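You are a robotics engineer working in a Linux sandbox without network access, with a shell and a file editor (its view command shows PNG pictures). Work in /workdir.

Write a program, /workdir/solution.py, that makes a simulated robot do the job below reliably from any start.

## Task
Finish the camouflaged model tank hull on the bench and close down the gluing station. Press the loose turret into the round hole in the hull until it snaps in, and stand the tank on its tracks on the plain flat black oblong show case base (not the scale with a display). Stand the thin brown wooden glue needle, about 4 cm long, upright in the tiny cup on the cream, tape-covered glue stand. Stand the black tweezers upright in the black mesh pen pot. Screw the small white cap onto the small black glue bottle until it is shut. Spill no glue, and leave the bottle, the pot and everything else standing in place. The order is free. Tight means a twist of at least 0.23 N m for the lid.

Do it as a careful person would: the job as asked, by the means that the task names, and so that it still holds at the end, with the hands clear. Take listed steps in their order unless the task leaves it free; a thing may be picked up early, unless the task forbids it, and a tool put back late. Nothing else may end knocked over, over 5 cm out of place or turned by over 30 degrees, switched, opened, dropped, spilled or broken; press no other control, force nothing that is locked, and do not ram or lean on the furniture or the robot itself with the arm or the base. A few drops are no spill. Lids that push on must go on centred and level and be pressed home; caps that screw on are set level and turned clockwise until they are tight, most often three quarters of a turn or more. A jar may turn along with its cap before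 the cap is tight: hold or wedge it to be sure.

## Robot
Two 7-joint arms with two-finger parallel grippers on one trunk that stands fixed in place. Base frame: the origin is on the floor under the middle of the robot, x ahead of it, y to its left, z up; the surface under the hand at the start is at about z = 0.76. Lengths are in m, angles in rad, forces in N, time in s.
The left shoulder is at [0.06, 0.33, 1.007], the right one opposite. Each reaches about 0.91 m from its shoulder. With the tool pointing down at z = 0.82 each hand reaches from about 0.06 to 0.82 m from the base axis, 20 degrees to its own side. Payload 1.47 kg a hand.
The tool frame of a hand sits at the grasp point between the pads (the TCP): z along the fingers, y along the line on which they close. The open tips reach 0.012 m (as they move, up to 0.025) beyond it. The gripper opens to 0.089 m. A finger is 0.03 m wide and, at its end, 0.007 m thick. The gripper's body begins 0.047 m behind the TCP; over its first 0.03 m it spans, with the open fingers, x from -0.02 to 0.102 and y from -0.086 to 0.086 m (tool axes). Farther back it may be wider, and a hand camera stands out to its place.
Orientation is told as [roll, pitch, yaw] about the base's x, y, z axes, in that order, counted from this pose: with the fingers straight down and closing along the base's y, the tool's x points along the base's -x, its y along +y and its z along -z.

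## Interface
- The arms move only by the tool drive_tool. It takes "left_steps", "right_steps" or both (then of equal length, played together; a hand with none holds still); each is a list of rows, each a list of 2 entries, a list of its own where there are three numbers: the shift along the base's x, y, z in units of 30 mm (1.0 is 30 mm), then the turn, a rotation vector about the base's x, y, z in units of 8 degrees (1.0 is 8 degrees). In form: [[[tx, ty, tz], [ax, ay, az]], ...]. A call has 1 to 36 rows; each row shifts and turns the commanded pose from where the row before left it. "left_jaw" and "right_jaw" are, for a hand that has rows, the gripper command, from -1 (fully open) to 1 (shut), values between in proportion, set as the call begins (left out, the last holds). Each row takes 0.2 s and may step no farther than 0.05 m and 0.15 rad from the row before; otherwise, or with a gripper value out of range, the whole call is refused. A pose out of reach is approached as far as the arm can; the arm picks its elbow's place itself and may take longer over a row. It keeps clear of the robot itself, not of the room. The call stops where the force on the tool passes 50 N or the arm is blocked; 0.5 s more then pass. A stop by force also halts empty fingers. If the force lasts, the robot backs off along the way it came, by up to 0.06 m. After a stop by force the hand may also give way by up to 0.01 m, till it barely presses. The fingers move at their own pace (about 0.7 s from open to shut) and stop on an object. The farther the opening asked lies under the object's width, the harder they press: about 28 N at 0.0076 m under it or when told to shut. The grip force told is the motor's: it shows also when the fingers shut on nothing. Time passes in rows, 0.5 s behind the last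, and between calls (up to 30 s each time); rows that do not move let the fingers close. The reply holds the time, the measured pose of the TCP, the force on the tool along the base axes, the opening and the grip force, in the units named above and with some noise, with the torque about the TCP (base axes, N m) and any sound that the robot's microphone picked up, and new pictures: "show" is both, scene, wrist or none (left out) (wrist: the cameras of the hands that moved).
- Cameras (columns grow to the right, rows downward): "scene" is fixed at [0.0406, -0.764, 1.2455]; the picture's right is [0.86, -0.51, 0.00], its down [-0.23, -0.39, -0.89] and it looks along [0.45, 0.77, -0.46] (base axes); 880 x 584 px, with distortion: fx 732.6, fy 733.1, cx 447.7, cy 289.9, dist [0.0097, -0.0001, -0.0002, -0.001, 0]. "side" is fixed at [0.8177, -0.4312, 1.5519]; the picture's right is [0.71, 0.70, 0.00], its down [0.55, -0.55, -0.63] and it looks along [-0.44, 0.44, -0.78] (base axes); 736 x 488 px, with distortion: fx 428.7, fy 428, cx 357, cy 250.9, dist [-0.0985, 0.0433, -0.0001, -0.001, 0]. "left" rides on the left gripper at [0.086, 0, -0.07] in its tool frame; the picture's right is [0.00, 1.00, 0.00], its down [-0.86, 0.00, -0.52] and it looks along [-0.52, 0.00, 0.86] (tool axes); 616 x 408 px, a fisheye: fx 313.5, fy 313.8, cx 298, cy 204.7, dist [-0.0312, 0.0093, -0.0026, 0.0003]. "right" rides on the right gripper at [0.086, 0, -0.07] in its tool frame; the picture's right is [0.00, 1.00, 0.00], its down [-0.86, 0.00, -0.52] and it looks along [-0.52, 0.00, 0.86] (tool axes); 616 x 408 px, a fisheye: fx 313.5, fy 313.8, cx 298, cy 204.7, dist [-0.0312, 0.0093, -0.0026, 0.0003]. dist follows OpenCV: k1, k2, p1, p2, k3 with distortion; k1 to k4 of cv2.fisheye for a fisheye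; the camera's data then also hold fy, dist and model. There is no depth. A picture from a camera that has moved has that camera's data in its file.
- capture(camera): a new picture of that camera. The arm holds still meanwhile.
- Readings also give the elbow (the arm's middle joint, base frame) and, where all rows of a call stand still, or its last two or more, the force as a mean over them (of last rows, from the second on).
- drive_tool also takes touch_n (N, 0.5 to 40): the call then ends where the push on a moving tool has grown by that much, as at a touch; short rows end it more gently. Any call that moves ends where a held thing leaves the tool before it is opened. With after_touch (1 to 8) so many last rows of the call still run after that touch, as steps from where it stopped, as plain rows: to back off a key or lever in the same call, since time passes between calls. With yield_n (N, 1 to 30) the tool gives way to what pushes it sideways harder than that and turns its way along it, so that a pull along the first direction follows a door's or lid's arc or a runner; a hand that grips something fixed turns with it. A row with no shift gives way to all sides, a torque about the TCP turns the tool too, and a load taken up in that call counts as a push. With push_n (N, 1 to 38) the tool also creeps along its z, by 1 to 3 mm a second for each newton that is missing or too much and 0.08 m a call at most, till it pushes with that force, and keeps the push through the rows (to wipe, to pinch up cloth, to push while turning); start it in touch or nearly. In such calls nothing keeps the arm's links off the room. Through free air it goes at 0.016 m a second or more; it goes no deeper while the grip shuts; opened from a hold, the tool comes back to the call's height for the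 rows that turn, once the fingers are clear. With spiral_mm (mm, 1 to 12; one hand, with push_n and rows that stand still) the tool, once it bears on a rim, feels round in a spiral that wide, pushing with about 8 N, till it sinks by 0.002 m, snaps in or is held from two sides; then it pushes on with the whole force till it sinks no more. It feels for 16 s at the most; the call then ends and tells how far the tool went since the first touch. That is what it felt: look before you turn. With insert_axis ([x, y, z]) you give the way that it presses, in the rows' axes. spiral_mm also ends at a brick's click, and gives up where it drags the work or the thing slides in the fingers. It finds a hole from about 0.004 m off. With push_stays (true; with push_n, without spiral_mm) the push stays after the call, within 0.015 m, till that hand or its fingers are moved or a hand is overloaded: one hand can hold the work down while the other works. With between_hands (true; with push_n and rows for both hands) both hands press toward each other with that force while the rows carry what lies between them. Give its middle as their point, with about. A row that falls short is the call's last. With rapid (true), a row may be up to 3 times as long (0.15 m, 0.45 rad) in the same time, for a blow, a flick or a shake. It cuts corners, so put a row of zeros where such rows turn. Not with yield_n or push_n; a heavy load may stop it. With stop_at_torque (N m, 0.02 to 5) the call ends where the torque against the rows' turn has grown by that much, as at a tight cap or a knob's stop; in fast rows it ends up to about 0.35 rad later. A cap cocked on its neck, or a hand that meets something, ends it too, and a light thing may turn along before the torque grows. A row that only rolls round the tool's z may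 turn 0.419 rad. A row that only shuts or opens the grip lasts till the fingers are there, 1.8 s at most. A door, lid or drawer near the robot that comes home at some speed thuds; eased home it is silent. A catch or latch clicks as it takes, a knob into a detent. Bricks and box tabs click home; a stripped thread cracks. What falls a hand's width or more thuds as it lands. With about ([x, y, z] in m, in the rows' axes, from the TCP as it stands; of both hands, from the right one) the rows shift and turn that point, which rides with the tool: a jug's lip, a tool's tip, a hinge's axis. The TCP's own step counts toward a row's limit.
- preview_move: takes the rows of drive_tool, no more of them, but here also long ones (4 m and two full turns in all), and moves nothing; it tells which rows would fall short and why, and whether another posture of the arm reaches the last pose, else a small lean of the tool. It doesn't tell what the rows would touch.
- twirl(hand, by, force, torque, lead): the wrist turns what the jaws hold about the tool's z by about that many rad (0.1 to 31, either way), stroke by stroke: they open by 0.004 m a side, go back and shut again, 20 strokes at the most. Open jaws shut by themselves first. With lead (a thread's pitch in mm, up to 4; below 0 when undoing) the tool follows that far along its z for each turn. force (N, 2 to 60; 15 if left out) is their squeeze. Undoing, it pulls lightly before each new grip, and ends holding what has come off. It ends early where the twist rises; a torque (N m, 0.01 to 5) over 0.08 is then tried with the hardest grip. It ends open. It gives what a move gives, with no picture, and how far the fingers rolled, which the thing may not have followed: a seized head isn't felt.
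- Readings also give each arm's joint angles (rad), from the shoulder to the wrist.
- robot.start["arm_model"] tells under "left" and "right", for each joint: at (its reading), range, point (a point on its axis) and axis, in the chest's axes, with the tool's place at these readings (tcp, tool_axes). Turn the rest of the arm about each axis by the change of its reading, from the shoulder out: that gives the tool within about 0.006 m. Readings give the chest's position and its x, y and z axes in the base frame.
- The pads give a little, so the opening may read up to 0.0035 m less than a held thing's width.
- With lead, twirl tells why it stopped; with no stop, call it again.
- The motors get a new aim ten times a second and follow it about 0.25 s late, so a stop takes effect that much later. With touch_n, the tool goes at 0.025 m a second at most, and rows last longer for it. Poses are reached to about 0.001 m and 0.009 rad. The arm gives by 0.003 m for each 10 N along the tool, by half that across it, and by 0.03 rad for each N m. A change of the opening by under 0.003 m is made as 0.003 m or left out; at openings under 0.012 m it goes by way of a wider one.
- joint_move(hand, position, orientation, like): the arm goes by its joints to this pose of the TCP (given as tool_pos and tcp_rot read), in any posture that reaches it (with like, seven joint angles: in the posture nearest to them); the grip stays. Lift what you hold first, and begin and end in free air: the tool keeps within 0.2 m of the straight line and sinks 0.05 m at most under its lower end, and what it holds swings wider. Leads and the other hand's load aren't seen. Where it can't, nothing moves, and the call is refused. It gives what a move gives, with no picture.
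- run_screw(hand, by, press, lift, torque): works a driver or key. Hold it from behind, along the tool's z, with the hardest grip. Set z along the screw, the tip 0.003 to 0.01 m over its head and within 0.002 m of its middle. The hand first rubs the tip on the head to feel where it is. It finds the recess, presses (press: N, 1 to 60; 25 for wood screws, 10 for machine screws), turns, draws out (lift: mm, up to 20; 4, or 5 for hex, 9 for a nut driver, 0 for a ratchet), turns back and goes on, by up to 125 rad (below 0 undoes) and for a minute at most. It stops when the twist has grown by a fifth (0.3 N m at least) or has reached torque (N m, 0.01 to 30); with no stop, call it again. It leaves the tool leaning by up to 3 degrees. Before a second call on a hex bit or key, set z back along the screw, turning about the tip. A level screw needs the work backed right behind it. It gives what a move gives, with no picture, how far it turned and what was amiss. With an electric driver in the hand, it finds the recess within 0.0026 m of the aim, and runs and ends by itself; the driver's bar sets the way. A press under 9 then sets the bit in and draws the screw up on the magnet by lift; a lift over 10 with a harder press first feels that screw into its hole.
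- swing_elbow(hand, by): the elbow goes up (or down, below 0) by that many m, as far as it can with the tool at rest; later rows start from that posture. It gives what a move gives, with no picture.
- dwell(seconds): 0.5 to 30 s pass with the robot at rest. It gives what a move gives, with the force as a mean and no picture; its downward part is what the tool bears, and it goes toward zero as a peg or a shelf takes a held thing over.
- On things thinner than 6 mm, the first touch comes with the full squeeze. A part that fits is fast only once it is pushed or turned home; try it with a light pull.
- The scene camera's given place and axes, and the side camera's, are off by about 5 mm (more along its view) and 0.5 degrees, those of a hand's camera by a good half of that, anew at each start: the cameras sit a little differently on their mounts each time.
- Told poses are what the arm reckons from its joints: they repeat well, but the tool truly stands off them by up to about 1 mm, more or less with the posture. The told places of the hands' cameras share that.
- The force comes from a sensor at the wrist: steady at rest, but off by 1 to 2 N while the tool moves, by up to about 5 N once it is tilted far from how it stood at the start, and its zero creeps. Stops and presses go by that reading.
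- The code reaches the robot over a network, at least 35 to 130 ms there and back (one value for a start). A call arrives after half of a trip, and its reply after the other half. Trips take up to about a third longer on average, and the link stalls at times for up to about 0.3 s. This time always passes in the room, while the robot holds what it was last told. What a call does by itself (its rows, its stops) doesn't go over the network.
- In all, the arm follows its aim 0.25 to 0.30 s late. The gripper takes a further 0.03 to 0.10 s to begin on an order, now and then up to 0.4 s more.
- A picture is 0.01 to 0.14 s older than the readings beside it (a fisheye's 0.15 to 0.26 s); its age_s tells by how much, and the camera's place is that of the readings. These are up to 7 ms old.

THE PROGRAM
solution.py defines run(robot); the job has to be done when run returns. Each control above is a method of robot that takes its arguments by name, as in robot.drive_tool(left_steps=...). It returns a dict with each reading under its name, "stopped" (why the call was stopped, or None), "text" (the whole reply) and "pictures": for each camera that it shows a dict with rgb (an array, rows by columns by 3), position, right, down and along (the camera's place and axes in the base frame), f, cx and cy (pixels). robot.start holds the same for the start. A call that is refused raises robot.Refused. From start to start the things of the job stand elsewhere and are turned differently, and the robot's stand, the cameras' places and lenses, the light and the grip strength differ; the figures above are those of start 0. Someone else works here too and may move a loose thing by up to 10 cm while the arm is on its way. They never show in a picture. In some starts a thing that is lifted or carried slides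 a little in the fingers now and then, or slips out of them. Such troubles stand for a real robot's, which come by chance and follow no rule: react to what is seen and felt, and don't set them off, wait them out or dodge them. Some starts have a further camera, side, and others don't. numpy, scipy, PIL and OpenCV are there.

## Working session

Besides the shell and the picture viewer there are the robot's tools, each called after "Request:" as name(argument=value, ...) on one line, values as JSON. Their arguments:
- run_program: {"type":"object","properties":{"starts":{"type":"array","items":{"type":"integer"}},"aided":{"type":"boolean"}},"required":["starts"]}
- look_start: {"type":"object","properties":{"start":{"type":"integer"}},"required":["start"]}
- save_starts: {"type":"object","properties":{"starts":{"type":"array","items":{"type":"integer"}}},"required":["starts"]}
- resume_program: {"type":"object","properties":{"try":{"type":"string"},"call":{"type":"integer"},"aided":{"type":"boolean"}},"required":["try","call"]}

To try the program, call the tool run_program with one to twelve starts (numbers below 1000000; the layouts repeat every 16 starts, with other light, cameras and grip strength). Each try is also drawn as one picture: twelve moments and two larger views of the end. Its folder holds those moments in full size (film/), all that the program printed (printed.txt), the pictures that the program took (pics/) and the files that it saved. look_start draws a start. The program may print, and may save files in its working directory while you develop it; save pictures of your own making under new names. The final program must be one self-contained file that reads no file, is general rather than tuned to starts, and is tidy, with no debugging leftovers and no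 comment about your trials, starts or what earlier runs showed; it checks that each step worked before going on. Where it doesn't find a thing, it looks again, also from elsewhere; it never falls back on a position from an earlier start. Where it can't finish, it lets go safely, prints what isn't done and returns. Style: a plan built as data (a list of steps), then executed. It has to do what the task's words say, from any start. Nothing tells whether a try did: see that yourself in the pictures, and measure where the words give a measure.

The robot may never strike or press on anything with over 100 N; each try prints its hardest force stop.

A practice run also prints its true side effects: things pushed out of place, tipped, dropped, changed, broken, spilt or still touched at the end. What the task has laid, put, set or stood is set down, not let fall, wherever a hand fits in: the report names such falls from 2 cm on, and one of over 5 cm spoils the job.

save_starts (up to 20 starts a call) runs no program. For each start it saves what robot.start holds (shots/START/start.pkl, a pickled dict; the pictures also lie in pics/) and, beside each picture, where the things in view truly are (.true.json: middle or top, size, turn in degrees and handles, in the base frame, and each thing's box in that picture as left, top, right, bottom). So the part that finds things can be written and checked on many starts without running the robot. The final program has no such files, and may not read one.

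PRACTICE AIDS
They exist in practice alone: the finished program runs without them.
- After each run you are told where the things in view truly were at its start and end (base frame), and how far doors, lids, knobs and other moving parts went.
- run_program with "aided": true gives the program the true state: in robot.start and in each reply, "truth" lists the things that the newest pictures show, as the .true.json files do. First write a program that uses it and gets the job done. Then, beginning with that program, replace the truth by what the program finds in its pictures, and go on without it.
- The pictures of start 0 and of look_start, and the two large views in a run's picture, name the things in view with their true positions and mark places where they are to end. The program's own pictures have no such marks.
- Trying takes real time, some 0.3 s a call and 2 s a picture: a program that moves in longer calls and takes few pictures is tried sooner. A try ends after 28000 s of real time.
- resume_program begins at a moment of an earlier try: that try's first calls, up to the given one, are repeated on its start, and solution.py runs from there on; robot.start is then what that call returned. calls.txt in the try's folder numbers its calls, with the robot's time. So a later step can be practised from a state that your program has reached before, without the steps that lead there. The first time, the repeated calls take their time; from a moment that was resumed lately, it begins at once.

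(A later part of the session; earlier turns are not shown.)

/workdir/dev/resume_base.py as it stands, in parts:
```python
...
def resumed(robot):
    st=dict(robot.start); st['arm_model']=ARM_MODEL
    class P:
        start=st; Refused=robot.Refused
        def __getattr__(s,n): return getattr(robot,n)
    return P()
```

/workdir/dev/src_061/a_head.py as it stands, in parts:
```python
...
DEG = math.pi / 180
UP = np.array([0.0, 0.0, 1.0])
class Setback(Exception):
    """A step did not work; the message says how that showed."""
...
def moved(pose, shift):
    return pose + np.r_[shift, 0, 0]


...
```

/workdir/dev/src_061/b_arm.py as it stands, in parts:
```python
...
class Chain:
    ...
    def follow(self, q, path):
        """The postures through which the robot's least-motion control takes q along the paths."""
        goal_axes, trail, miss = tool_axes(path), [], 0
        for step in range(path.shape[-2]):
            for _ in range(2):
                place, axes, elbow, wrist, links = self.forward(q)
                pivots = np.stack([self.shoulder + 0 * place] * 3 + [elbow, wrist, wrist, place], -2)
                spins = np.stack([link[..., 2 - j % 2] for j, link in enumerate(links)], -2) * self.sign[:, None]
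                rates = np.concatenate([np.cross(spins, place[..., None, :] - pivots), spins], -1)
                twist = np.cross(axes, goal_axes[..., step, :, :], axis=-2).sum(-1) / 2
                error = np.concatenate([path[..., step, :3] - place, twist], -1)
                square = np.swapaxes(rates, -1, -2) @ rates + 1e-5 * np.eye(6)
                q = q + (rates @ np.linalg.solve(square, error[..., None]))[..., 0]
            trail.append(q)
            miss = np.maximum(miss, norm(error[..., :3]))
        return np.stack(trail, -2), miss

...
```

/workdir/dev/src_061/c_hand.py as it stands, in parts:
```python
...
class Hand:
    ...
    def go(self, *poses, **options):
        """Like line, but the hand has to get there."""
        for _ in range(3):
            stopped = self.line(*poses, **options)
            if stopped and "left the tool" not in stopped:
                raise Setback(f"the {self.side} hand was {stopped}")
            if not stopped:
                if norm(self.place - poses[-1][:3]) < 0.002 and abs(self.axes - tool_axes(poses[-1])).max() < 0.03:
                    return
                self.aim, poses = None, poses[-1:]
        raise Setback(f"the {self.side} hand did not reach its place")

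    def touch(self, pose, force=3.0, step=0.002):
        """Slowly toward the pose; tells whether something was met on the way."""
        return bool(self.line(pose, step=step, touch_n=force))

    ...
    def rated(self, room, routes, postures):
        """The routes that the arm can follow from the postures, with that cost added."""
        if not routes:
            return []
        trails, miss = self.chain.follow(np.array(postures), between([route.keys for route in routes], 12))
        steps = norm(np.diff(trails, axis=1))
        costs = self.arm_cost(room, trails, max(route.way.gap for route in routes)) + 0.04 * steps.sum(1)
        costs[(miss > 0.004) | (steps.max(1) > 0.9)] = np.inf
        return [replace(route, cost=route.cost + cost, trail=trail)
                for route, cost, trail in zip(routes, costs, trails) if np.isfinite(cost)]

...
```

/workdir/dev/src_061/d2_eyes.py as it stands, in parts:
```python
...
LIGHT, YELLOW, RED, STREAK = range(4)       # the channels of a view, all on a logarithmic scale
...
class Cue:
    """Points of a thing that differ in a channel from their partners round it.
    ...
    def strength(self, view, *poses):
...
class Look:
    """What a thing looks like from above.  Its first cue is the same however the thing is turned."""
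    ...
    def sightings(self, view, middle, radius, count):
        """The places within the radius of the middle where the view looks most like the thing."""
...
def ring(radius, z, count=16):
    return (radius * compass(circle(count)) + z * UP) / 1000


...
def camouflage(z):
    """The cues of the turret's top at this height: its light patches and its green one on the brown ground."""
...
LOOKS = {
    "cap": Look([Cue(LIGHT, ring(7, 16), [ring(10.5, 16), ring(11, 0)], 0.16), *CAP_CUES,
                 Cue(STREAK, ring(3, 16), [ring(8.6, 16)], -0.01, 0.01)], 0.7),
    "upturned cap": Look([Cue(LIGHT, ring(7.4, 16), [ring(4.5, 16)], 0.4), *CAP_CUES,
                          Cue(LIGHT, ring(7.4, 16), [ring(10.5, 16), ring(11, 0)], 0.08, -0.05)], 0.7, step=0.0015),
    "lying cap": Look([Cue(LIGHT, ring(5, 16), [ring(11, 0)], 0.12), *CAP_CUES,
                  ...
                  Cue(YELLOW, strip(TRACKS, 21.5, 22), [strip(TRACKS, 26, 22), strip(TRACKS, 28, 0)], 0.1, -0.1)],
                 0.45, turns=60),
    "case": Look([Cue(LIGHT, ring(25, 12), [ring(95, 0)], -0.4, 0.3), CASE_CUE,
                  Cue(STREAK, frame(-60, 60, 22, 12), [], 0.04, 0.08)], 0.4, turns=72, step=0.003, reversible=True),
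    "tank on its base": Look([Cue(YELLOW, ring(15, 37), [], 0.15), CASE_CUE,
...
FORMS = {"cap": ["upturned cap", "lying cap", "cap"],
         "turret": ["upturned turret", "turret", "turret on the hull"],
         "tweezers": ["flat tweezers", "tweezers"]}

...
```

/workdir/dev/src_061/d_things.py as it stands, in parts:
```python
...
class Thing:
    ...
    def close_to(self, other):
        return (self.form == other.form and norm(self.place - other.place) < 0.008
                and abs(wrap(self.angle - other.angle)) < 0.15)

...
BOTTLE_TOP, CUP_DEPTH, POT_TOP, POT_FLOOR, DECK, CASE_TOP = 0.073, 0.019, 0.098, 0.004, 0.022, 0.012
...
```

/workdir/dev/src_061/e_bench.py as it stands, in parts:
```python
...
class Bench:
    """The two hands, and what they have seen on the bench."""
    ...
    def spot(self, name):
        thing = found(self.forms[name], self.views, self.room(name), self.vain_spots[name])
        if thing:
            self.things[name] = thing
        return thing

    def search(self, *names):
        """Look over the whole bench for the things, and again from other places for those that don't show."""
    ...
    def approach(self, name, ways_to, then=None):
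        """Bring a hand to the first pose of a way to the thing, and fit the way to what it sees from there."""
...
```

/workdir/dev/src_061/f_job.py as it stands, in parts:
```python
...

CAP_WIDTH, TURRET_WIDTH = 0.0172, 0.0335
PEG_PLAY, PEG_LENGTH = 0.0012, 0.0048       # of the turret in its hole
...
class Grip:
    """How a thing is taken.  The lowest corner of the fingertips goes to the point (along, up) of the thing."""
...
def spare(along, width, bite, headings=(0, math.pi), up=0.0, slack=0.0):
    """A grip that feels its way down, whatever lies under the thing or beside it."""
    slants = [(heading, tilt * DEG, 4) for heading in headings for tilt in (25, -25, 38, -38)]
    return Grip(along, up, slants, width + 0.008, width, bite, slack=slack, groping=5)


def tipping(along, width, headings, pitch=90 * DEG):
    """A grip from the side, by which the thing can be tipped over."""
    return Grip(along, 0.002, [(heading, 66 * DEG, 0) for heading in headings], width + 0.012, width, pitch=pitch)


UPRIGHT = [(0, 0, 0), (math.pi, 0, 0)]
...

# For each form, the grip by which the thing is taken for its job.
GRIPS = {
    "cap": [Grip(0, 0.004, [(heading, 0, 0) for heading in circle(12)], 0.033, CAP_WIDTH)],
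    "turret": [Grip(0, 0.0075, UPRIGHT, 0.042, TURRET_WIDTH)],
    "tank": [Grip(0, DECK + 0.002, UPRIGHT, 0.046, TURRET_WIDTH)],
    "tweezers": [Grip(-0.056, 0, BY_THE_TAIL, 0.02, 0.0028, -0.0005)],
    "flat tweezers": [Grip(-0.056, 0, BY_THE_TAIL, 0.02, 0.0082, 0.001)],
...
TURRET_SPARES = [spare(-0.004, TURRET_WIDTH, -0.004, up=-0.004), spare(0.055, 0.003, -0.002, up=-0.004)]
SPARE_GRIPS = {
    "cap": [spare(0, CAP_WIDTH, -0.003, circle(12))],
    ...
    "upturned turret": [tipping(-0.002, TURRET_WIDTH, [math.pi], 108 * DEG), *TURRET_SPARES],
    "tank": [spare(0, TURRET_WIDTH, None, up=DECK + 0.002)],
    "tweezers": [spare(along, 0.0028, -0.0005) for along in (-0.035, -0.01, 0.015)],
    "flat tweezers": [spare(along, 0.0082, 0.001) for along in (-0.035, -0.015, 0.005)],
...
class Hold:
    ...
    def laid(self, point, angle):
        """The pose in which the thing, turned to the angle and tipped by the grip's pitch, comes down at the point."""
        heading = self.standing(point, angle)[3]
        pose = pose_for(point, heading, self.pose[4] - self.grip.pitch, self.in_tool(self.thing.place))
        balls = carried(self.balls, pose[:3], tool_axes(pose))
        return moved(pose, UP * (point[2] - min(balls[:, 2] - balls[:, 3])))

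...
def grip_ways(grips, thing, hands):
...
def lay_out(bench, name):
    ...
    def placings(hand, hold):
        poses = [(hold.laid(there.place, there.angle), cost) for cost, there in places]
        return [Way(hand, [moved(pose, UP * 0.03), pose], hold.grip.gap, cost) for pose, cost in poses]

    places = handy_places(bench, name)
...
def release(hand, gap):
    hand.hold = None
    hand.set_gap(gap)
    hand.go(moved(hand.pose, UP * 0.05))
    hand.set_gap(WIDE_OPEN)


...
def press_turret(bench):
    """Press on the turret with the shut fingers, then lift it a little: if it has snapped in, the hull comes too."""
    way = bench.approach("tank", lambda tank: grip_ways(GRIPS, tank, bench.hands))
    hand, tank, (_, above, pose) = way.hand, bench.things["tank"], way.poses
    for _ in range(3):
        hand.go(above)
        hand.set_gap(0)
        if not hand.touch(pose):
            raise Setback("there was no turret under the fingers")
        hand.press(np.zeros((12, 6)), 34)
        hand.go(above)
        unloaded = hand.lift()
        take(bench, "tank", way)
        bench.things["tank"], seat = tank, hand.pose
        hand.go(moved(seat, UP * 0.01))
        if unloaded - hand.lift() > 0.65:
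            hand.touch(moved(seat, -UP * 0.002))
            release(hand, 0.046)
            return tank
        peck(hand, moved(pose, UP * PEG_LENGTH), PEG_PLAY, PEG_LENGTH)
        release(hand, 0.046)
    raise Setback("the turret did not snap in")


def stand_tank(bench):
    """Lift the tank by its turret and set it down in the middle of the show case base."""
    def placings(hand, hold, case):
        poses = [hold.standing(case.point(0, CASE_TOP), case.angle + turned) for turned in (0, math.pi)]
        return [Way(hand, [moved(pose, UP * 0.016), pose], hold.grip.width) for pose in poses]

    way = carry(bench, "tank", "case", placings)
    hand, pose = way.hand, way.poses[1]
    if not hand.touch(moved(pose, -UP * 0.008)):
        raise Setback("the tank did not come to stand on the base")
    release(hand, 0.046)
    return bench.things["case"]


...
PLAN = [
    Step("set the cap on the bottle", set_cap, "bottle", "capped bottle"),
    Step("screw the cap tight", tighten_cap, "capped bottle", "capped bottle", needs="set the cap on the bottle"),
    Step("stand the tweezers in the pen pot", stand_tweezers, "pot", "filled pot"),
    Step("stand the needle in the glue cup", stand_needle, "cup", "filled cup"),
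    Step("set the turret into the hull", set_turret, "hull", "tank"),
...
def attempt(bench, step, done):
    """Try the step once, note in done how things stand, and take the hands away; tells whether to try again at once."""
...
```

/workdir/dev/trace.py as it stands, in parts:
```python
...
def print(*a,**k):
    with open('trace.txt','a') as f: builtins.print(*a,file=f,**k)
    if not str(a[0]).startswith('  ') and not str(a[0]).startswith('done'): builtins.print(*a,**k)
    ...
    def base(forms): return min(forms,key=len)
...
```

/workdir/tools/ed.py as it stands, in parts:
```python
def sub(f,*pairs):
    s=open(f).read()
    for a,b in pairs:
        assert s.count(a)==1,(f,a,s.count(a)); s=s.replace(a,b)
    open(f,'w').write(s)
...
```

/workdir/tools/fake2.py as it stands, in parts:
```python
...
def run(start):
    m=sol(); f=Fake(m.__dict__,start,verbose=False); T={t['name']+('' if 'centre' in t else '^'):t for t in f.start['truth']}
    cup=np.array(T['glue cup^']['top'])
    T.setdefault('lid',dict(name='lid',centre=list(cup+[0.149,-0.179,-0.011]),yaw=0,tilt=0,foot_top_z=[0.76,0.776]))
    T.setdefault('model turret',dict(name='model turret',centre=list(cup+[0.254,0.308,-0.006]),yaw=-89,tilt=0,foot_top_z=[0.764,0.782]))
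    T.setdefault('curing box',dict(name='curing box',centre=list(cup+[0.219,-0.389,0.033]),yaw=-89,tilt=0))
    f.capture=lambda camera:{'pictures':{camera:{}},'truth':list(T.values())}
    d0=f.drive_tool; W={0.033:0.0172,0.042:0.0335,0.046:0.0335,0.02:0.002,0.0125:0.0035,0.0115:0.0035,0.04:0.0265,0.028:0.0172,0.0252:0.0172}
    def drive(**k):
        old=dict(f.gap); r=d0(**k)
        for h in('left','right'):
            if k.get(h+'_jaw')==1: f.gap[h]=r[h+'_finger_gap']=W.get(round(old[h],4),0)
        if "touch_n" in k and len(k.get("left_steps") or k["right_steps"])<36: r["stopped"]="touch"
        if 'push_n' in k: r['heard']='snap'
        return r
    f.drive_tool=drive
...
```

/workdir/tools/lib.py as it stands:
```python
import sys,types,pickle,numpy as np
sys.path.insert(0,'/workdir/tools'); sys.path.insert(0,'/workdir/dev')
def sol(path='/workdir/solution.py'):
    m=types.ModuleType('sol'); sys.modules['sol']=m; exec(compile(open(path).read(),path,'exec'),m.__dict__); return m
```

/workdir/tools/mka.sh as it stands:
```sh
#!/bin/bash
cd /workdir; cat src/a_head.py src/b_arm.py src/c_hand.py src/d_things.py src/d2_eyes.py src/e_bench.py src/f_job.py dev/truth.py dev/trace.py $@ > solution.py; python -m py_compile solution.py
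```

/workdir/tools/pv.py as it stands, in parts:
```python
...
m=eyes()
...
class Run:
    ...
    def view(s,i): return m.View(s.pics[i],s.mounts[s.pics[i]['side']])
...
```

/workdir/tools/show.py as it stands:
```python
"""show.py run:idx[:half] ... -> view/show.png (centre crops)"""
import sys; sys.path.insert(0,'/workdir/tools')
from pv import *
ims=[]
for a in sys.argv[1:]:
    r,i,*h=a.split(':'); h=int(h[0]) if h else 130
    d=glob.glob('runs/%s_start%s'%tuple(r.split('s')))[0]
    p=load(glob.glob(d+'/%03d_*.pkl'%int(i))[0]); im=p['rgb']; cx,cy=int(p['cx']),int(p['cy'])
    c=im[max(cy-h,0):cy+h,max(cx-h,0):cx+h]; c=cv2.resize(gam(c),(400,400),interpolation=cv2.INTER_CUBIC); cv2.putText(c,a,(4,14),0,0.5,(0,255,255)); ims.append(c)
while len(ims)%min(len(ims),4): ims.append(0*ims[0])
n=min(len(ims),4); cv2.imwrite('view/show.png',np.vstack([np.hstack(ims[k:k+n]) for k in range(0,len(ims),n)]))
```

```bash
cd /workdir; sed -n 68,165p src/d2_eyes.py; cat tools/tankev.py
```

```text
                                   x_scale=0.001, loss="soft_l1").x
        self.neutral = np.median([log_colours(picture)[:self.BODY_ROW] @ TINTS for picture in pictures], (0, 1, 2))
        self.hidden = np.zeros(brightest.shape, np.uint8)
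        self.hidden[self.BODY_ROW:] = 1
        for part in (self.FINGER, self.KNUCKLES):
            for corners in np.split(self.pixels(mirrored(part), self.error), 2):
                cv2.fillConvexPoly(self.hidden, cv2.convexHull(np.round(corners).astype(np.int32)), 1)

    def pixels(self, points, error):
        place, axes = corrected(EYE, EYE_AXES, error)
        return fisheye(self.lens, (points - place) @ axes)


class View:
    """A picture redrawn as a plain camera in the same place would see it, looking straight down.

    Places on the bench are complex numbers here: x + iy.
    """

    FOCUS, HALF = 320, 330                  # in pixels

    def __init__(self, picture, mount):
        told = Rotation.from_matrix(np.transpose([picture["right"], picture["down"], picture["along"]])).as_matrix()
        place, axes = corrected(np.array(picture["position"]), told, mount.error)
        self.spot, self.height = complex(*place[:2]), place[2]
        y, x = np.mgrid[-self.HALF:self.HALF + 1, -self.HALF:self.HALF + 1] / self.FOCUS
        pixels = fisheye(picture, np.stack([x, y, -np.ones_like(x)], -1) @ axes).astype(np.float32)
        colours = log_colours(picture)
        tints = np.maximum(colours @ TINTS - mount.neutral, -0.08)      # blue and green count as plain grey
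        green = colours[..., 1].copy()
        channels = colours.max(2), *cv2.split(tints), abs(green - cv2.GaussianBlur(green, None, 1.5))
        self.channels = [redrawn(np.where(mount.hidden, np.nan, channel), pixels) for channel in channels]

    def sample(self, channel, points, spots, angles, foot):
        """The channel at a thing's points (columns) for each of its poses (rows); nan where they don't show."""
        scale = (self.FOCUS / (self.height - foot - points[:, 2])).astype(np.float32)
        offsets = np.complex64(np.exp(1j * angles[:, None])) * np.complex64(points[:, 0] + 1j * points[:, 1])
        pixels = ((spots - self.spot)[:, None].astype(np.complex64) + offsets) * scale + self.HALF * (1 + 1j)
        pixels = pixels.view(np.float32).reshape(len(spots), -1, 2)
        return redrawn(self.channels[channel], pixels)


@dataclass
class Cue:
    """Points of a thing that differ in a channel from their partners round it.

    A difference of `full` bears the cue out fully, one of `none` not at all; if either way will do, so
    does the opposite difference.  Of several sets of partners the most telling counts, since the thing
    itself may hide some.  Without partners, the points' own level counts.
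    """
    channel: int
    points: np.ndarray
    partners: list
    full: float
    none: float = 0.0
    either_way: bool = False

    def strength(self, view, *poses):
        own = view.sample(self.channel, self.points, *poses)
        steps = np.array([own - view.sample(self.channel, partners, *poses) for partners in self.partners] or [own])
        if self.either_way:
            steps = np.copysign(steps, self.full)
        share = np.clip(np.fmax.reduce((steps - self.none) / (self.full - self.none)), -1, 1)
        shown = np.isfinite(share)
        count = shown.sum(1)
        return np.where(count >= 0.55 * shown.shape[1], np.nansum(share, 1) / np.maximum(count, 1), np.nan)


@dataclass
class Sighting:
    score: float
    spot: complex
    angle: float

    def same_as(self, other):
        return abs(self.spot - other.spot) <= 0.006 and math.cos(self.angle - other.angle) >= 0


def best_first(sightings):
    return sorted(filter(None, sightings), key=lambda sighting: -sighting.score)


@dataclass
class Look:
    """What a thing looks like from above.  Its first cue is the same however the thing is turned."""
    cues: list
    sure: float                             # the least score that counts from close by; from afar, half of it does
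    turns: int = 1                          # how many directions have to be tried
    step: float = 0.002                     # and how closely spaced the places
    foot: float = BENCH
    reversible: bool = False

    def scores(self, view, spots, angles, least=-1.0):
        """From 0 to 1 for each pose, nan where too little of the thing would show; exact only from least on."""
        scores = np.ones(len(spots))
        for cue in self.cues[::-1]:
            live = scores > least
            if live.any():
from pv import *
R=pickle.load(open('/tmp/tankset.pkl','rb'))
def view(x):
    mt=m.Mount.__new__(m.Mount); mt.__dict__.update(x[6]); return m.View(x[7],mt)
def ev(L,which='tank',show=8):
    rows=[];neg=[]
    for x in R:
        v=view(x); c=complex(*x[4][:2]); S=L.sightings(v,c+0.002,0.025,3)
        if x[0]!=which: neg.append(S[0].score if S else 0); continue
        s=S[0] if S else L.settled(v,c,x[5])
        own=(s.spot-c)*np.exp(-1j*x[5])*1e3; da=np.degrees(m.wrap(s.angle-x[5]))
        rows.append((s.score,own.real,own.imag,da,x[1],np.round([q.strength(v,np.array([s.spot]),np.array([s.angle]),L.foot)[0] for q in L.cues],2)))
    rows.sort(key=lambda r:r[0]); a=np.array([r[:4] for r in rows])
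    for r in rows[:show]: print('%.2f %5.1f %5.1f %6.1f'%r[:4],*r[4:])
    print('n',len(a),'median %.2f'%np.median(a[:,0]),'neg max',np.round(sorted(neg)[-3:],2),'mean',a[:,1:].mean(0).round(1),'sd',a[:,1:].std(0).round(1),'max',abs(a[:,1:]).max(0).round(1))
if __name__=='__main__':
    ev(m.LOOKS['tank'],show=14); ev(m.LOOKS['hull'],'hull')
```

```bash
cd /workdir; export OMP_NUM_THREADS=1; cat > /tmp/t2.py <<'E'
import sys; sys.path.insert(0,'/workdir/tools')
from pv import *
r=Run('runs/061_start61')
L=m.LOOKS['tank']
for i in (90,101,112,114,116,118,120,121,132,134,135,147):
    v=r.view(i); c=complex(0.32,0.228) if i<121 else complex(0.333,0.21)
    out=[]
    for foot in (0,0.005,0.010):
        A=m.replace(L,cues=L.cues[:-1],foot=m.BENCH+foot)
        s=A.sightings(v,c,0.03,3)[0]
        out.append('%.2f %.4f %.4f %4.0f'%(s.score,s.spot.real,s.spot.imag,s.angle/m.DEG))
        if foot==0.005: cu=np.round([q.strength(v,np.array([s.spot]),np.array([s.angle]),A.foot)[0] for q in L.cues],2)
    print(i,' | '.join(out),cu)
E
python3 /tmp/t2.py; python3 tools/show.py 061s61:135 061s61:148:200 061s61:149:200 061s61:150:200; tail -5 runs/061_start61/calls.txt
```

```text
90 0.68 0.3218 0.2266   28 | 0.69 0.3212 0.2271   28 | 0.60 0.3209 0.2272   28 [1.   1.   0.85 1.   0.94 0.85 0.52]
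101 0.69 0.3216 0.2276   27 | 0.69 0.3213 0.2279   28 | 0.59 0.3210 0.2281   28 [1.   1.   0.89 1.   0.92 0.83 0.53]
112 0.76 0.3215 0.2279   27 | 0.76 0.3216 0.2280   28 | 0.64 0.3215 0.2281   27 [1.   1.   0.91 1.   0.95 0.86 0.55]
114 0.73 0.3220 0.2272   27 | 0.70 0.3216 0.2276   27 | 0.55 0.3214 0.2279   28 [1.   1.   0.89 1.   0.94 0.83 0.52]
116 0.69 0.3215 0.2275   28 | 0.65 0.3211 0.2278   28 | 0.53 0.3210 0.2280   27 [1.   1.   0.86 1.   0.92 0.82 0.53]
118 0.70 0.3219 0.2274   27 | 0.72 0.3218 0.2277   27 | 0.59 0.3214 0.2279   28 [1.   1.   0.89 1.   0.92 0.88 0.53]
120 0.77 0.3220 0.2276   28 | 0.79 0.3221 0.2277   28 | 0.70 0.3226 0.2275   27 [1.   1.   0.92 1.   0.94 0.9  0.54]
121 0.71 0.3351 0.2088   35 | 0.70 0.3344 0.2096   35 | 0.56 0.3344 0.2101   32 [1.   1.   0.87 1.   0.94 0.87 0.5 ]
132 0.81 0.3342 0.2095   34 | 0.84 0.3345 0.2097   34 | 0.67 0.3345 0.2098   34 [1.   1.   0.96 1.   0.95 0.92 0.57]
134 0.65 0.3347 0.2093   34 | 0.68 0.3345 0.2096   34 | 0.55 0.3343 0.2098   34 [1.   1.   0.86 1.   0.94 0.83 0.51]
135 0.67 0.3348 0.2090   34 | 0.66 0.3343 0.2094   35 | 0.48 0.3548 0.2262  104 [1.   1.   0.83 1.   0.97 0.82 0.51]
147 0.73 0.3347 0.2098   34 | 0.78 0.3351 0.2097   34 | 0.71 0.3354 0.2098   34 [1.   1.   0.96 1.   0.95 0.85 0.55]
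1212 1757.9 s dwell
1213 1757.9 s capture
1214 1758.6 s preview_move
1215 1762.6 s drive_tool
1216 1763.4 s drive_tool
```

View /workdir/view/show.png

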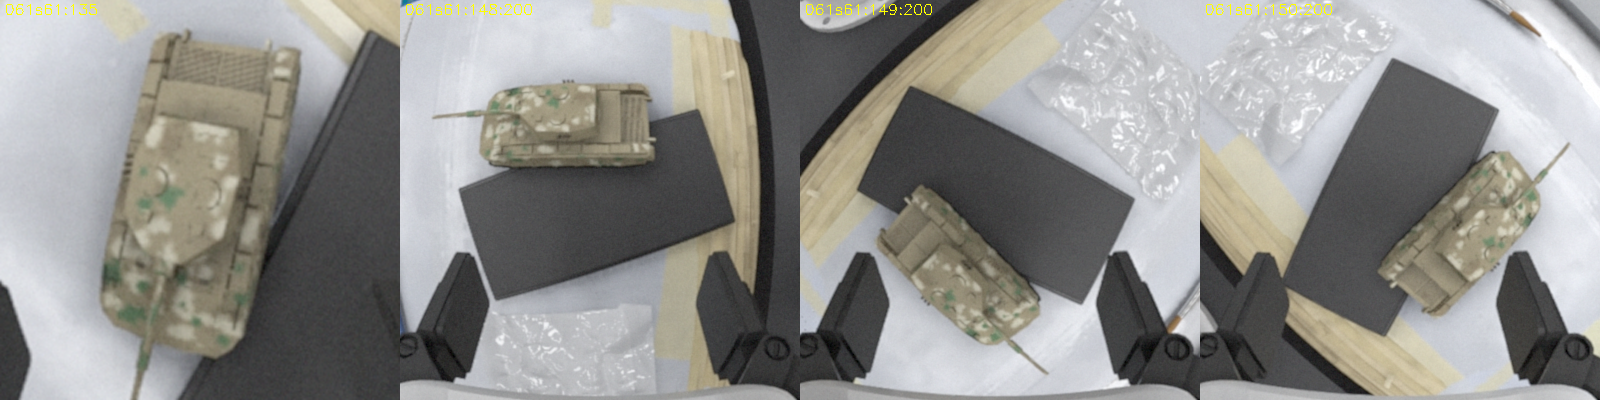

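```bash
cd /workdir; cat tools/ed.py; python3 - <<'E'
import sys; sys.path.insert(0,'tools')
from ed import sub
sub('src/b_arm.py',('for _ in range(2):\n                place, axes, elbow','for _ in range(3):\n                place, axes, elbow'))
sub('src/c_hand.py',('(miss > 0.004)','(miss > 0.001)'))
sub('src/d2_eyes.py',('''                 0.45, turns=60),
''','''                 0.45, turns=60),
    "askew tank": Look([Cue(YELLOW, ring(12, 39), [], 0.15), *camouflage(39)], 0.45, turns=60),
'''),('''         "tweezers": ["flat tweezers", "tweezers"]}''','''         "tank": ["tank", "askew tank"],
         "tweezers": ["flat tweezers", "tweezers"]}'''))
sub('src/f_job.py',('CAP_WIDTH, TURRET_WIDTH = 0.0172, 0.0335','CAP_WIDTH, TURRET_WIDTH, HULL_WIDTH = 0.0172, 0.035, 0.05'),
('''    """A grip from the side, by which the thing can be tipped over."""
    return Grip(along, 0.002, [(heading, 66 * DEG, 0) for heading in headings], width + 0.012, width, pitch=pitch)''',
'''    """A grip from the side, by which the thing can be tipped over; that is worth a long way round."""
    return Grip(along, 0.002, [(heading, 66 * DEG, -15) for heading in headings], width + 0.012, width, pitch=pitch)'''),
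('''
# For each form, the grip''','''BY_THE_TURRET = Grip(0, DECK + 0.0005, UPRIGHT, 0.046, TURRET_WIDTH)
BY_THE_HULL = Grip(0, 0, UPRIGHT, 0.072, HULL_WIDTH, -0.005, groping=1)

# For each form, the grip'''),
('Grip(0, 0.0075, UPRIGHT, 0.042','Grip(0, 0.005, UPRIGHT, 0.042'),
('''    "tank": [Grip(0, DECK + 0.002, UPRIGHT, 0.046, TURRET_WIDTH)],
''','''    "tank": [BY_THE_TURRET],
    "askew tank": [BY_THE_HULL],
'''),
('''    "tank": [spare(0, TURRET_WIDTH, None, up=DECK + 0.002)],
''','''    "tank": TANK_SPARES,
    "askew tank": TANK_SPARES,
'''),
('''SPARE_GRIPS = {''','''TANK_SPARES = [BY_THE_HULL, spare(0, TURRET_WIDTH, None, up=DECK + 0.002)]
SPARE_GRIPS = {'''),
('''        poses = [(hold.laid(there.place, there.angle), cost) for cost, there in places]
''','''        poses = [(hold.laid(there.place, there.angle), cost) for cost, there in places
                 if hold.grip.pitch or not there.close_to(bench.things.get(name, hold.thing))]
'''),
('''    way = bench.approach("tank", lambda tank: grip_ways(GRIPS, tank, bench.hands))''',
 '''    way = bench.approach("tank", lambda tank: grip_ways({tank.form: [BY_THE_TURRET]}, tank, bench.hands))'''),
('''    """Lift the tank by its turret and set it down in the middle of the show case base."""''','''    """Set the tank down in the middle of the show case base."""'''),
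('''    if not hand.touch(moved(pose, -UP * 0.008)):
        raise Setback("the tank did not come to stand on the base")
    release(hand, 0.046)''','''    if not hand.touch(moved(pose, -UP * 0.015)):
        raise Setback("the tank did not come to stand on the base")
    release(hand, hand.hold.grip.gap)'''))
sub('src/f_job.py',('not there.close_to(bench.things.get(name, hold.thing))]','not there.close_to(hold.thing)]'))
E
grep -n "left_at\|def close_to" -A3 src/f_job.py | head -30; tools/mka.sh; cat tools/fakeall.sh; nproc
```

```text
def sub(f,*pairs):
    s=open(f).read()
    for a,b in pairs:
        assert s.count(a)==1,(f,a,s.count(a)); s=s.replace(a,b)
    open(f,'w').write(s)
def cut(f,a,b,new):
    s=open(f).read(); i=s.index(a); j=s.index(b,i) if b else len(s); open(f,'w').write(s[:i]+new+s[j:])
99:    def left_at(self, pose):
100-        """The thing as it will lie on the bench if it is let go at the pose."""
101-        foot = pose[:3] + tool_axes(pose) @ self.in_tool(self.thing.place)
102-        angle = pose[3] if self.grip.pitch else pose[3] + self.thing.angle - self.pose[3]
--
207:    bench.things[name] = hand.hold.left_at(hand.pose)
208-    release(hand, way.gap)
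209-
210-
#!/bin/bash
cd /workdir; export OMP_NUM_THREADS=1; python tools/fake2.py 0 1 2 3 4 5 6 7 > /tmp/fa.txt 2>&1 &
python tools/fake2.py 8 9 10 11 12 13 14 15 > /tmp/fb.txt 2>&1; wait; grep -h "START\|setback\|not done\|Error" /tmp/fa.txt /tmp/fb.txt
2
```

```bash
cd /workdir; sed -i 's/0.0252:0.0172}/0.0252:0.0172,0.072:0.05}/; s/0.042:0.0335,0.046:0.0335/0.042:0.035,0.046:0.035/' tools/fake2.py; time tools/fakeall.sh; grep -n "t 517\|t 955" runs/061_start53/trace.txt runs/061_start61/trace.txt | head; awk '$2>515 && $2<530' runs/061_start53/calls.txt | head -12;  awk '$2>953 && $2<966' runs/061_start61/calls.txt | head; cat tools/mka.sh
```

```text
START 0 cpu 37 calls 190 jmoves 15 time 345
START 1 cpu 34 calls 204 jmoves 28 time 361
START 2 cpu 32 calls 207 jmoves 30 time 378
START 3 cpu 30 calls 182 jmoves 11 time 338
START 4 cpu 33 calls 206 jmoves 30 time 375
START 5 cpu 34 calls 179 jmoves 8 time 327
START 6 cpu 35 calls 188 jmoves 16 time 348
START 7 cpu 31 calls 184 jmoves 13 time 342
START 8 cpu 30 calls 208 jmoves 32 time 374
START 9 cpu 36 calls 190 jmoves 17 time 347
START 10 cpu 31 calls 217 jmoves 40 time 385
START 11 cpu 46 calls 195 jmoves 22 time 359
START 12 cpu 42 calls 190 jmoves 16 time 340
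START 13 cpu 25 calls 215 jmoves 37 time 375
START 14 cpu 31 calls 209 jmoves 33 time 379
START 15 cpu 28 calls 185 jmoves 13 time 337
runs/061_start53/trace.txt:132:   STOPPED drive_tool stopped in row 17 (left hand): the held thing left the tool; the commanded pose is now the measured one [0.3878 0.1016 0.8292] [-6.  0.] t 517
runs/061_start61/trace.txt:236:   STOPPED drive_tool stopped in row 16 (left hand): the held thing left the tool; the commanded pose is now the measured one [0.3067 0.2736 0.8502] [13.  1.] t 955
316 517.0 s drive_tool
317 518.0 s drive_tool
318 519.1 s drive_tool
319 519.3 s preview_move
320 523.3 s drive_tool
321 524.7 s drive_tool
322 524.9 s preview_move
323 527.3 s drive_tool
324 528.4 s dwell
325 528.5 s capture
326 528.6 s preview_move
616 954.8 s drive_tool
617 955.8 s drive_tool
618 956.8 s drive_tool
619 957.0 s preview_move
620 959.8 s drive_tool
621 961.2 s drive_tool
622 961.6 s preview_move
623 964.8 s drive_tool
624 965.9 s dwell
#!/bin/bash
cd /workdir; cat src/a_head.py src/b_arm.py src/c_hand.py src/d_things.py src/d2_eyes.py src/e_bench.py src/f_job.py dev/truth.py dev/trace.py $@ > solution.py; python -m py_compile solution.py
real	4m35.259s
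user	8m51.078s
sys	0m6.882s
```

```bash
cd /workdir; cat > dev/r1.py <<'E'
def rest(robot,names,first,handled):
    bench=Bench(resumed(robot)); done={s.name for s in PLAN[:first]}
    for n in handled: bench.forms[n]=FORMS[n]
    bench.search("curing box","capped bottle","pot","case","cup",*names)
    bench.things['filled pot']=bench.things.pop('pot'); bench.things['filled cup']=bench.things.pop('cup')
    for step in PLAN * 3:
        if step.name not in done and (not step.needs or step.needs in done):
            for _ in range(3):
                if not attempt(bench, step, done):
                    break
    print('left',[s.name for s in PLAN if s.name not in done])
E
cat > dev/r53.py <<'E'
def run(robot): rest(robot,["hull","turret"],4,["turret"])
E
cat > dev/r61.py <<'E'
def run(robot): rest(robot,["tank"],6,["tank"])
E
tools/mka.sh dev/resume_base.py dev/r1.py dev/r53.py
```

```text
(no output)
```

Request:
resume_program(try="runs/061_start53", call=320)

```text
start 53: the program ran to its end; ended at 1519 s after 604 calls; force stops 0; side effects: turret tipped; picture: runs/066_start53/film.png
truly, at the start (base frame, m): model tank hull middle [0.396, 0.101, 0.771], turned -95.0 degrees; case top [0.312, 0.234, 0.772], turned -99.0 degrees; glue needle middle [0.323, 0.175, 0.762], turned -90.0 degrees; glue cup top [0.381, 0.009, 0.779], turned -90.0 degrees; black tweezers middle [0.314, -0.24, 0.764], turned -115.0 degrees; pen pot top [0.637, -0.186, 0.764], turned 156.0 degrees; lens glue bottle middle [0.479, -0.094, 0.796], turned 20.0 degrees; clear backing film middle [0.338, -0.146, 0.76], its own corners [[0.321, -0.124, 0.76], [0.334, -0.173, 0.76], [0.355, -0.167, 0.76], [0.342, -0.119, 0.76]], 100% lying open; holographic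 foil sheet middle [0.395, -0.091, 0.76], its own corners [[0.332, -0.065, 0.76], [0.349, -0.142, 0.765], [0.458, -0.118, 0.76], [0.441, -0.04, 0.76]], 100% lying open; used foil sheet middle [0.41, -0.162, 0.76], its own corners [[0.359, -0.143, 0.76], [0.373, -0.201, 0.76], [0.46, -0.181, 0.76], [0.447, -0.122, 0.76]], 100% lying open; curing box power switch middle [0.545, -0.315, 0.866], turned to 8.0 degrees (shut 8.0, open -8.0); model road wheel middle [0.28, -0.166, 0.762], turned 22.0 degrees; model road wheel middle [0.434, -0.03, 0.766], turned 83.0 degrees; black tweezers leaf middle [0.321, -0.234, 0.764], turned to -0.0 degrees (shut 0.0, open 2.0); model road wheel middle [0.266, -0.168, 0.762], turned 50.0 degrees; small parts tin middle [0.43, -0.016, 0.769], turned -90.0 degrees
truly, at the end (base frame, m): model tank hull middle [0.396, 0.101, 0.771], turned -95.0 degrees; case top [0.312, 0.234, 0.772], turned -99.0 degrees; glue needle middle [0.379, 0.009, 0.795], turned -89.0 degrees; glue cup top [0.381, 0.009, 0.779], turned -90.0 degrees; black tweezers middle [0.649, -0.161, 0.832], turned -119.0 degrees; pen pot top [0.638, -0.184, 0.764], turned 155.0 degrees; lens glue bottle middle [0.484, -0.093, 0.796], turned 11.0 degrees; curing box start button middle [0.545, -0.44, 0.867], slid to -0.0 (shut 0.0, open 0.004); nearly empty bag of model parts middle [0.375, 0.404, 0.765]; curing box power switch middle [0.545, -0.315, 0.866], turned to 8.0 degrees (shut 8.0, open -8.0); curing box cord middle [0.417, -0.574, 0.775]; show case middle [0.312, 0.234, 0.766], turned -99.0 degrees; dusting brush middle [0.512, 0.395, 0.765], turned -86.0 degrees; curing box middle [0.6, -0.38, 0.812], turned -90.0 degrees; curing box drawer middle [0.549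, -0.38, 0.782], slid to 0.0 (shut 0.0, open 0.15); fume fan cord middle [0.515, -0.607, 0.779]
truly, parts that move: curing box power switch turns from 8 (shut) to -8 (open) degrees: 8 at the start, 8 to 8 on the way, 8 at the end; black tweezers leaf turns from 0 (shut) to 2 (open) degrees: -0 at the start, -0 to -0 on the way, -0 at the end; curing box start button slides from 0 (shut) to 4 (open) mm: -0 at the start, -0 to -0 on the way, -0 at the end; zero button slides from 0 (shut) to 4 (open) mm: -0 at the start, -0 to -0 on the way, -0 at the end; count button slides from 0 (shut) to 5 (open) mm: -0 at the start, -0 to -0 on the way, -0 at the end; curing box drawer slides from 0 (shut) to 150 (open) mm: 0 at the start, 0 to 0 on the way, 0 at the end; fume fan switch turns from 8 (shut) to -8 (open) degrees: 8 at the start, 8 to 8 on the way, 8 at the end; fan rotor turns from 0 (shut) to 360 (open) degrees: 0 at the start, 0 to 0 on the way, 0 at the end
setback, set the turret into the hull: the fingers shut to 0.0000 m, which is not the turret
setback, set the turret into the hull: the fingers shut to 0.0000 m, which is not the turret
setback, set the turret into the hull: the turret does not show where the hand would take it
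setback, set the turret into the hull: the turret does not show where the hand would take it
setback, set the turret into the hull: the turret does not show where the hand would take it
setback, set the turret into the hull: the turret does not show where the hand would take it
setback, set the turret into the hull: the turret does not show where the hand would take it
setback, set the turret into the hull: the turret does not show where the hand would take it
setback, set the turret into the hull: the fingers shut to 0.0000 m, which is not the turret
left ['set the turret into the hull', 'press the turret home', 'stand the tank on the show case base']
```

```bash
cd /workdir; ls -la --time-style=full-iso runs/066_start53/ | sed -n '4,8p;$p' ; cat runs/066_start53/trace.txt | grep -v "reach () " | sed 's/  */ /g' | cut -c1-170 | head -70
```

```text
-rw-r--r--   1 agent agent  755809 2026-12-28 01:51:53.589186303 +0000 000_v.pkl
-rw-r--r--   1 agent agent  755809 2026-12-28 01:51:58.783548900 +0000 001_v.pkl
-rw-r--r--   1 agent agent  755809 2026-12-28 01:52:04.162879528 +0000 002_v.pkl
-rw-r--r--   1 agent agent  755809 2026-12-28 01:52:09.521583210 +0000 003_v.pkl
-rw-r--r--   1 agent agent  755809 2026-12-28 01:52:16.230165887 +0000 004_v.pkl
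-rw-r--r--   1 agent agent   19636 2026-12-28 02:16:53.681540127 +0000 trace.txt
 found curing box 1.00 [ 0.5502 -0.314 ] 180
 found capped bottle 0.43 [0.6396 0.4254] 0
 found pot 0.53 [ 0.6397 -0.1871] 0
 found case 0.71 [0.3092 0.2435] -9
 found cup 0.68 [0.3757 0.0133] 0
 found hull 0.57 [0.3834 0.1087] 176
 found turret 0.47 [0.2216 0.3919] 85
 located [10] ['upturned turret', 'turret', 'turret on the hull'] [[], [], []] None
 found upturned turret 0.56 [0.388 0.1679] -168
 located [21] upturned turret 0.68 [0.39 0.1697] -122
 handy cpu 1.3 [(-10.1, 0.45, 0.3, -77), (-8.8, 0.39, 0.32, -32), (-8.4, 0.46, 0.24, -32), (-8.1, 0.66, 0.11, 148), (-8.1, 0.69, 0.05, 103), (-7.7, 0.69, 0.05, 148)]
 reach ('turret',) left [0.4103 0.2018 0.8261] [-122. 31.] -> [0.3906 0.1708 0.7851] [-122. 25.] cost 5.6 cpu 1.1 t 676
 located [22] upturned turret 0.72 [0.3875 0.1699] -123
 touch True [0.388 0.1714 0.7997] [-123. 25.] aim z 0.7811 F [0.2 0.4 0.5] gap 0.0436
 shut left 0.0 [0.3881 0.1718 0.8038] [-122. 25.] F [0.2 0.5 0.2]
setback, set the turret into the hull: the fingers shut to 0.0000 m, which is not the turret
 located [23] upturned turret 0.71 [0.3779 0.1676] -106
 handy cpu 1.5 [(-10.0, 0.45, 0.3, -61), (-9.5, 0.45, 0.3, -106), (-8.9, 0.39, 0.32, -16), (-8.0, 0.69, 0.05, 119), (-7.8, 0.46, 0.24, 119), (-7.2, 0.69, 0.05, 74)]
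 reach ('turret',) left [0.388 0.2043 0.8261] [-106. 31.] -> [0.3782 0.1688 0.7851] [-106. 25.] cost 4.1 cpu 1.3 t 706
 located [24] upturned turret 0.67 [0.3801 0.1695] -105
 touch True [0.3806 0.1716 0.798 ] [-105. 25.] aim z 0.7811 F [0.1 0. 0.4] gap 0.0432
 shut left 0.0 [0.3807 0.1717 0.803 ] [-105. 25.] F [0.2 1. 2.8]
setback, set the turret into the hull: the fingers shut to 0.0000 m, which is not the turret
 located [25] upturned turret 0.63 [0.3914 0.1659] -112
 handy cpu 1.5 [(-10.0, 0.45, 0.3, -67), (-9.0, 0.39, 0.32, -22), (-8.1, 0.69, 0.05, 113), (-7.7, 0.45, 0.3, -112), (-6.6, 0.66, 0.11, 158), (-6.2, 0.69, 0.05, 158)]
 reach ('turret',) left [0.4059 0.201 0.8261] [-112. 31.] -> [0.3919 0.167 0.7851] [-112. 25.] cost 4.6 cpu 1.4 t 742
 located [26] upturned turret 0.66 [0.3794 0.1685] -115
 located [27] upturned turret 0.65 [0.3922 0.166 ] -113
 reach ('turret',) left [0.3776 0.1309 0.8261] [67. 31.] -> [0.3926 0.1672 0.7851] [ 67. -25.] cost 4.6 cpu 1.4 t 770
 located [28] upturned turret 0.59 [0.3863 0.1481] -125
 located [29] upturned turret 0.68 [0.3908 0.1497] -285
 reach ('turret',) left [0.4004 0.1864 0.8261] [-105. 31.] -> [0.3946 0.1642 0.7858] [-105. 66.] cost -12.6 cpu 0.9 t 796
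 located [30] upturned turret 0.64 [0.3772 0.1675] -126
 located [31] upturned turret 0.64 [0.375 0.1658] -285
 reach ('turret',) left [0.3849 0.2025 0.8261] [-105. 31.] -> [0.3789 0.1803 0.7858] [-105. 66.] cost -11.0 cpu 0.7 t 821
 located [32] upturned turret 0.65 [0.3769 0.168 ] -169
 located [33] upturned turret 0.62 [0.3914 0.1655] -112
setback, set the turret into the hull: the turret does not show where the hand would take it
 located [34] upturned turret 0.67 [0.3831 0.1581] -126
 handy cpu 1.4 [(-9.9, 0.45, 0.3, -81), (-8.9, 0.46, 0.24, -36), (-8.6, 0.39, 0.32, -36), (-8.0, 0.69, 0.05, 99), (-7.8, 0.66, 0.11, 144), (-7.7, 0.39, 0.32, 9)]
 reach ('turret',) left [0.4052 0.189 0.8261] [-126. 31.] -> [0.387 0.1636 0.7851] [-126. -25.] cost 9.0 cpu 2.6 t 859
 located [35] upturned turret 0.63 [0.3809 0.1696] -286
 located [36] upturned turret 0.66 [0.3815 0.1466] -78
 reach ('turret',) left [0.3893 0.1094 0.8261] [102. 31.] -> [0.3802 0.1532 0.7851] [102. 25.] cost 9.0 cpu 1.3 t 883
 located [37] upturned turret 0.72 [0.3919 0.1504] -113
 located [38] upturned turret 0.73 [0.3812 0.1456] 78
 reach ('turret',) left [0.3733 0.1084 0.8261] [78. 31.] -> [0.3921 0.1967 0.7851] [ 78. -25.] cost 9.0 cpu 2.0 t 903
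 located [39] upturned turret 0.71 [0.3886 0.1473] 247
 located [40] upturned turret 0.77 [0.3818 0.1458] -77
 reach ('turret',) left [0.3905 0.1088 0.8261] [103. 31.] -> [0.3815 0.147 0.7851] [103. -25.] cost 9.0 cpu 2.0 t 923
 located [41] upturned turret 0.66 [0.3915 0.1506] 78
 located [42] upturned turret 0.71 [0.3818 0.1459] -77
setback, set the turret into the hull: the turret does not show where the hand would take it
 located [43] upturned turret 0.63 [0.3895 0.1493] -125
 handy cpu 1.4 [(-10.3, 0.45, 0.3, -80), (-9.2, 0.46, 0.24, -35), (-8.9, 0.39, 0.32, -35), (-8.0, 0.69, 0.05, 100), (-7.9, 0.66, 0.11, 145), (-7.7, 0.39, 0.32, 10)]
 reach ('turret',) left [0.3676 0.1183 0.8261] [55. 31.] -> [0.3934 0.1548 0.7851] [55. 25.] cost 9.0 cpu 1.8 t 954
 located [44] upturned turret 0.68 [0.3841 0.1463] -281
 located [45] upturned turret 0.74 [0.3829 0.1578] -166
 reach ('turret',) left [0.3459 0.1489 0.8261] [14. 31.] -> [0.3894 0.1594 0.7851] [14. 25.] cost 9.0 cpu 1.8 t 979
 located [46] upturned turret 0.76 [0.3754 0.1486] -109
 located [47] upturned turret 0.58 [0.3939 0.1572] -112
 reach ('turret',) left [0.38 0.1219 0.8261] [68. 31.] -> [0.394 0.1573 0.785 ] [68. 38.] cost 5.4 cpu 0.7 t 1004
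 located [48] upturned turret 0.68 [0.3866 0.1476] -113
 located [49] upturned turret 0.57 [0.3946 0.1574] -284
 reach ('turret',) left [0.4038 0.1943 0.8261] [-104. 31.] -> [0.3982 0.172 0.7858] [-104. 66.] cost -9.6 cpu 1.0 t 1035
 located [50] upturned turret 0.63 [0.3773 0.1676] -285
 located [51] upturned turret 0.65 [0.3945 0.1573] -112
setback, set the turret into the hull: the turret does not show where the hand would take it
 located [52] upturned turret 0.69 [0.374 0.1503] -116
 handy cpu 1.4 [(-9.9, 0.45, 0.3, -71), (-8.7, 0.39, 0.32, -26), (-8.1, 0.69, 0.05, 109), (-7.3, 0.66, 0.11, 154), (-6.8, 0.69, 0.05, 154), (-3.5, 0.66, 0.11, -116)]
```

```bash
cd /workdir; python3 tools/show.py 066s53:21 066s53:22 066s53:23 066s53:24 066s53:25 066s53:29 066s53:37 061s53:51
```

```text
(no output)
```

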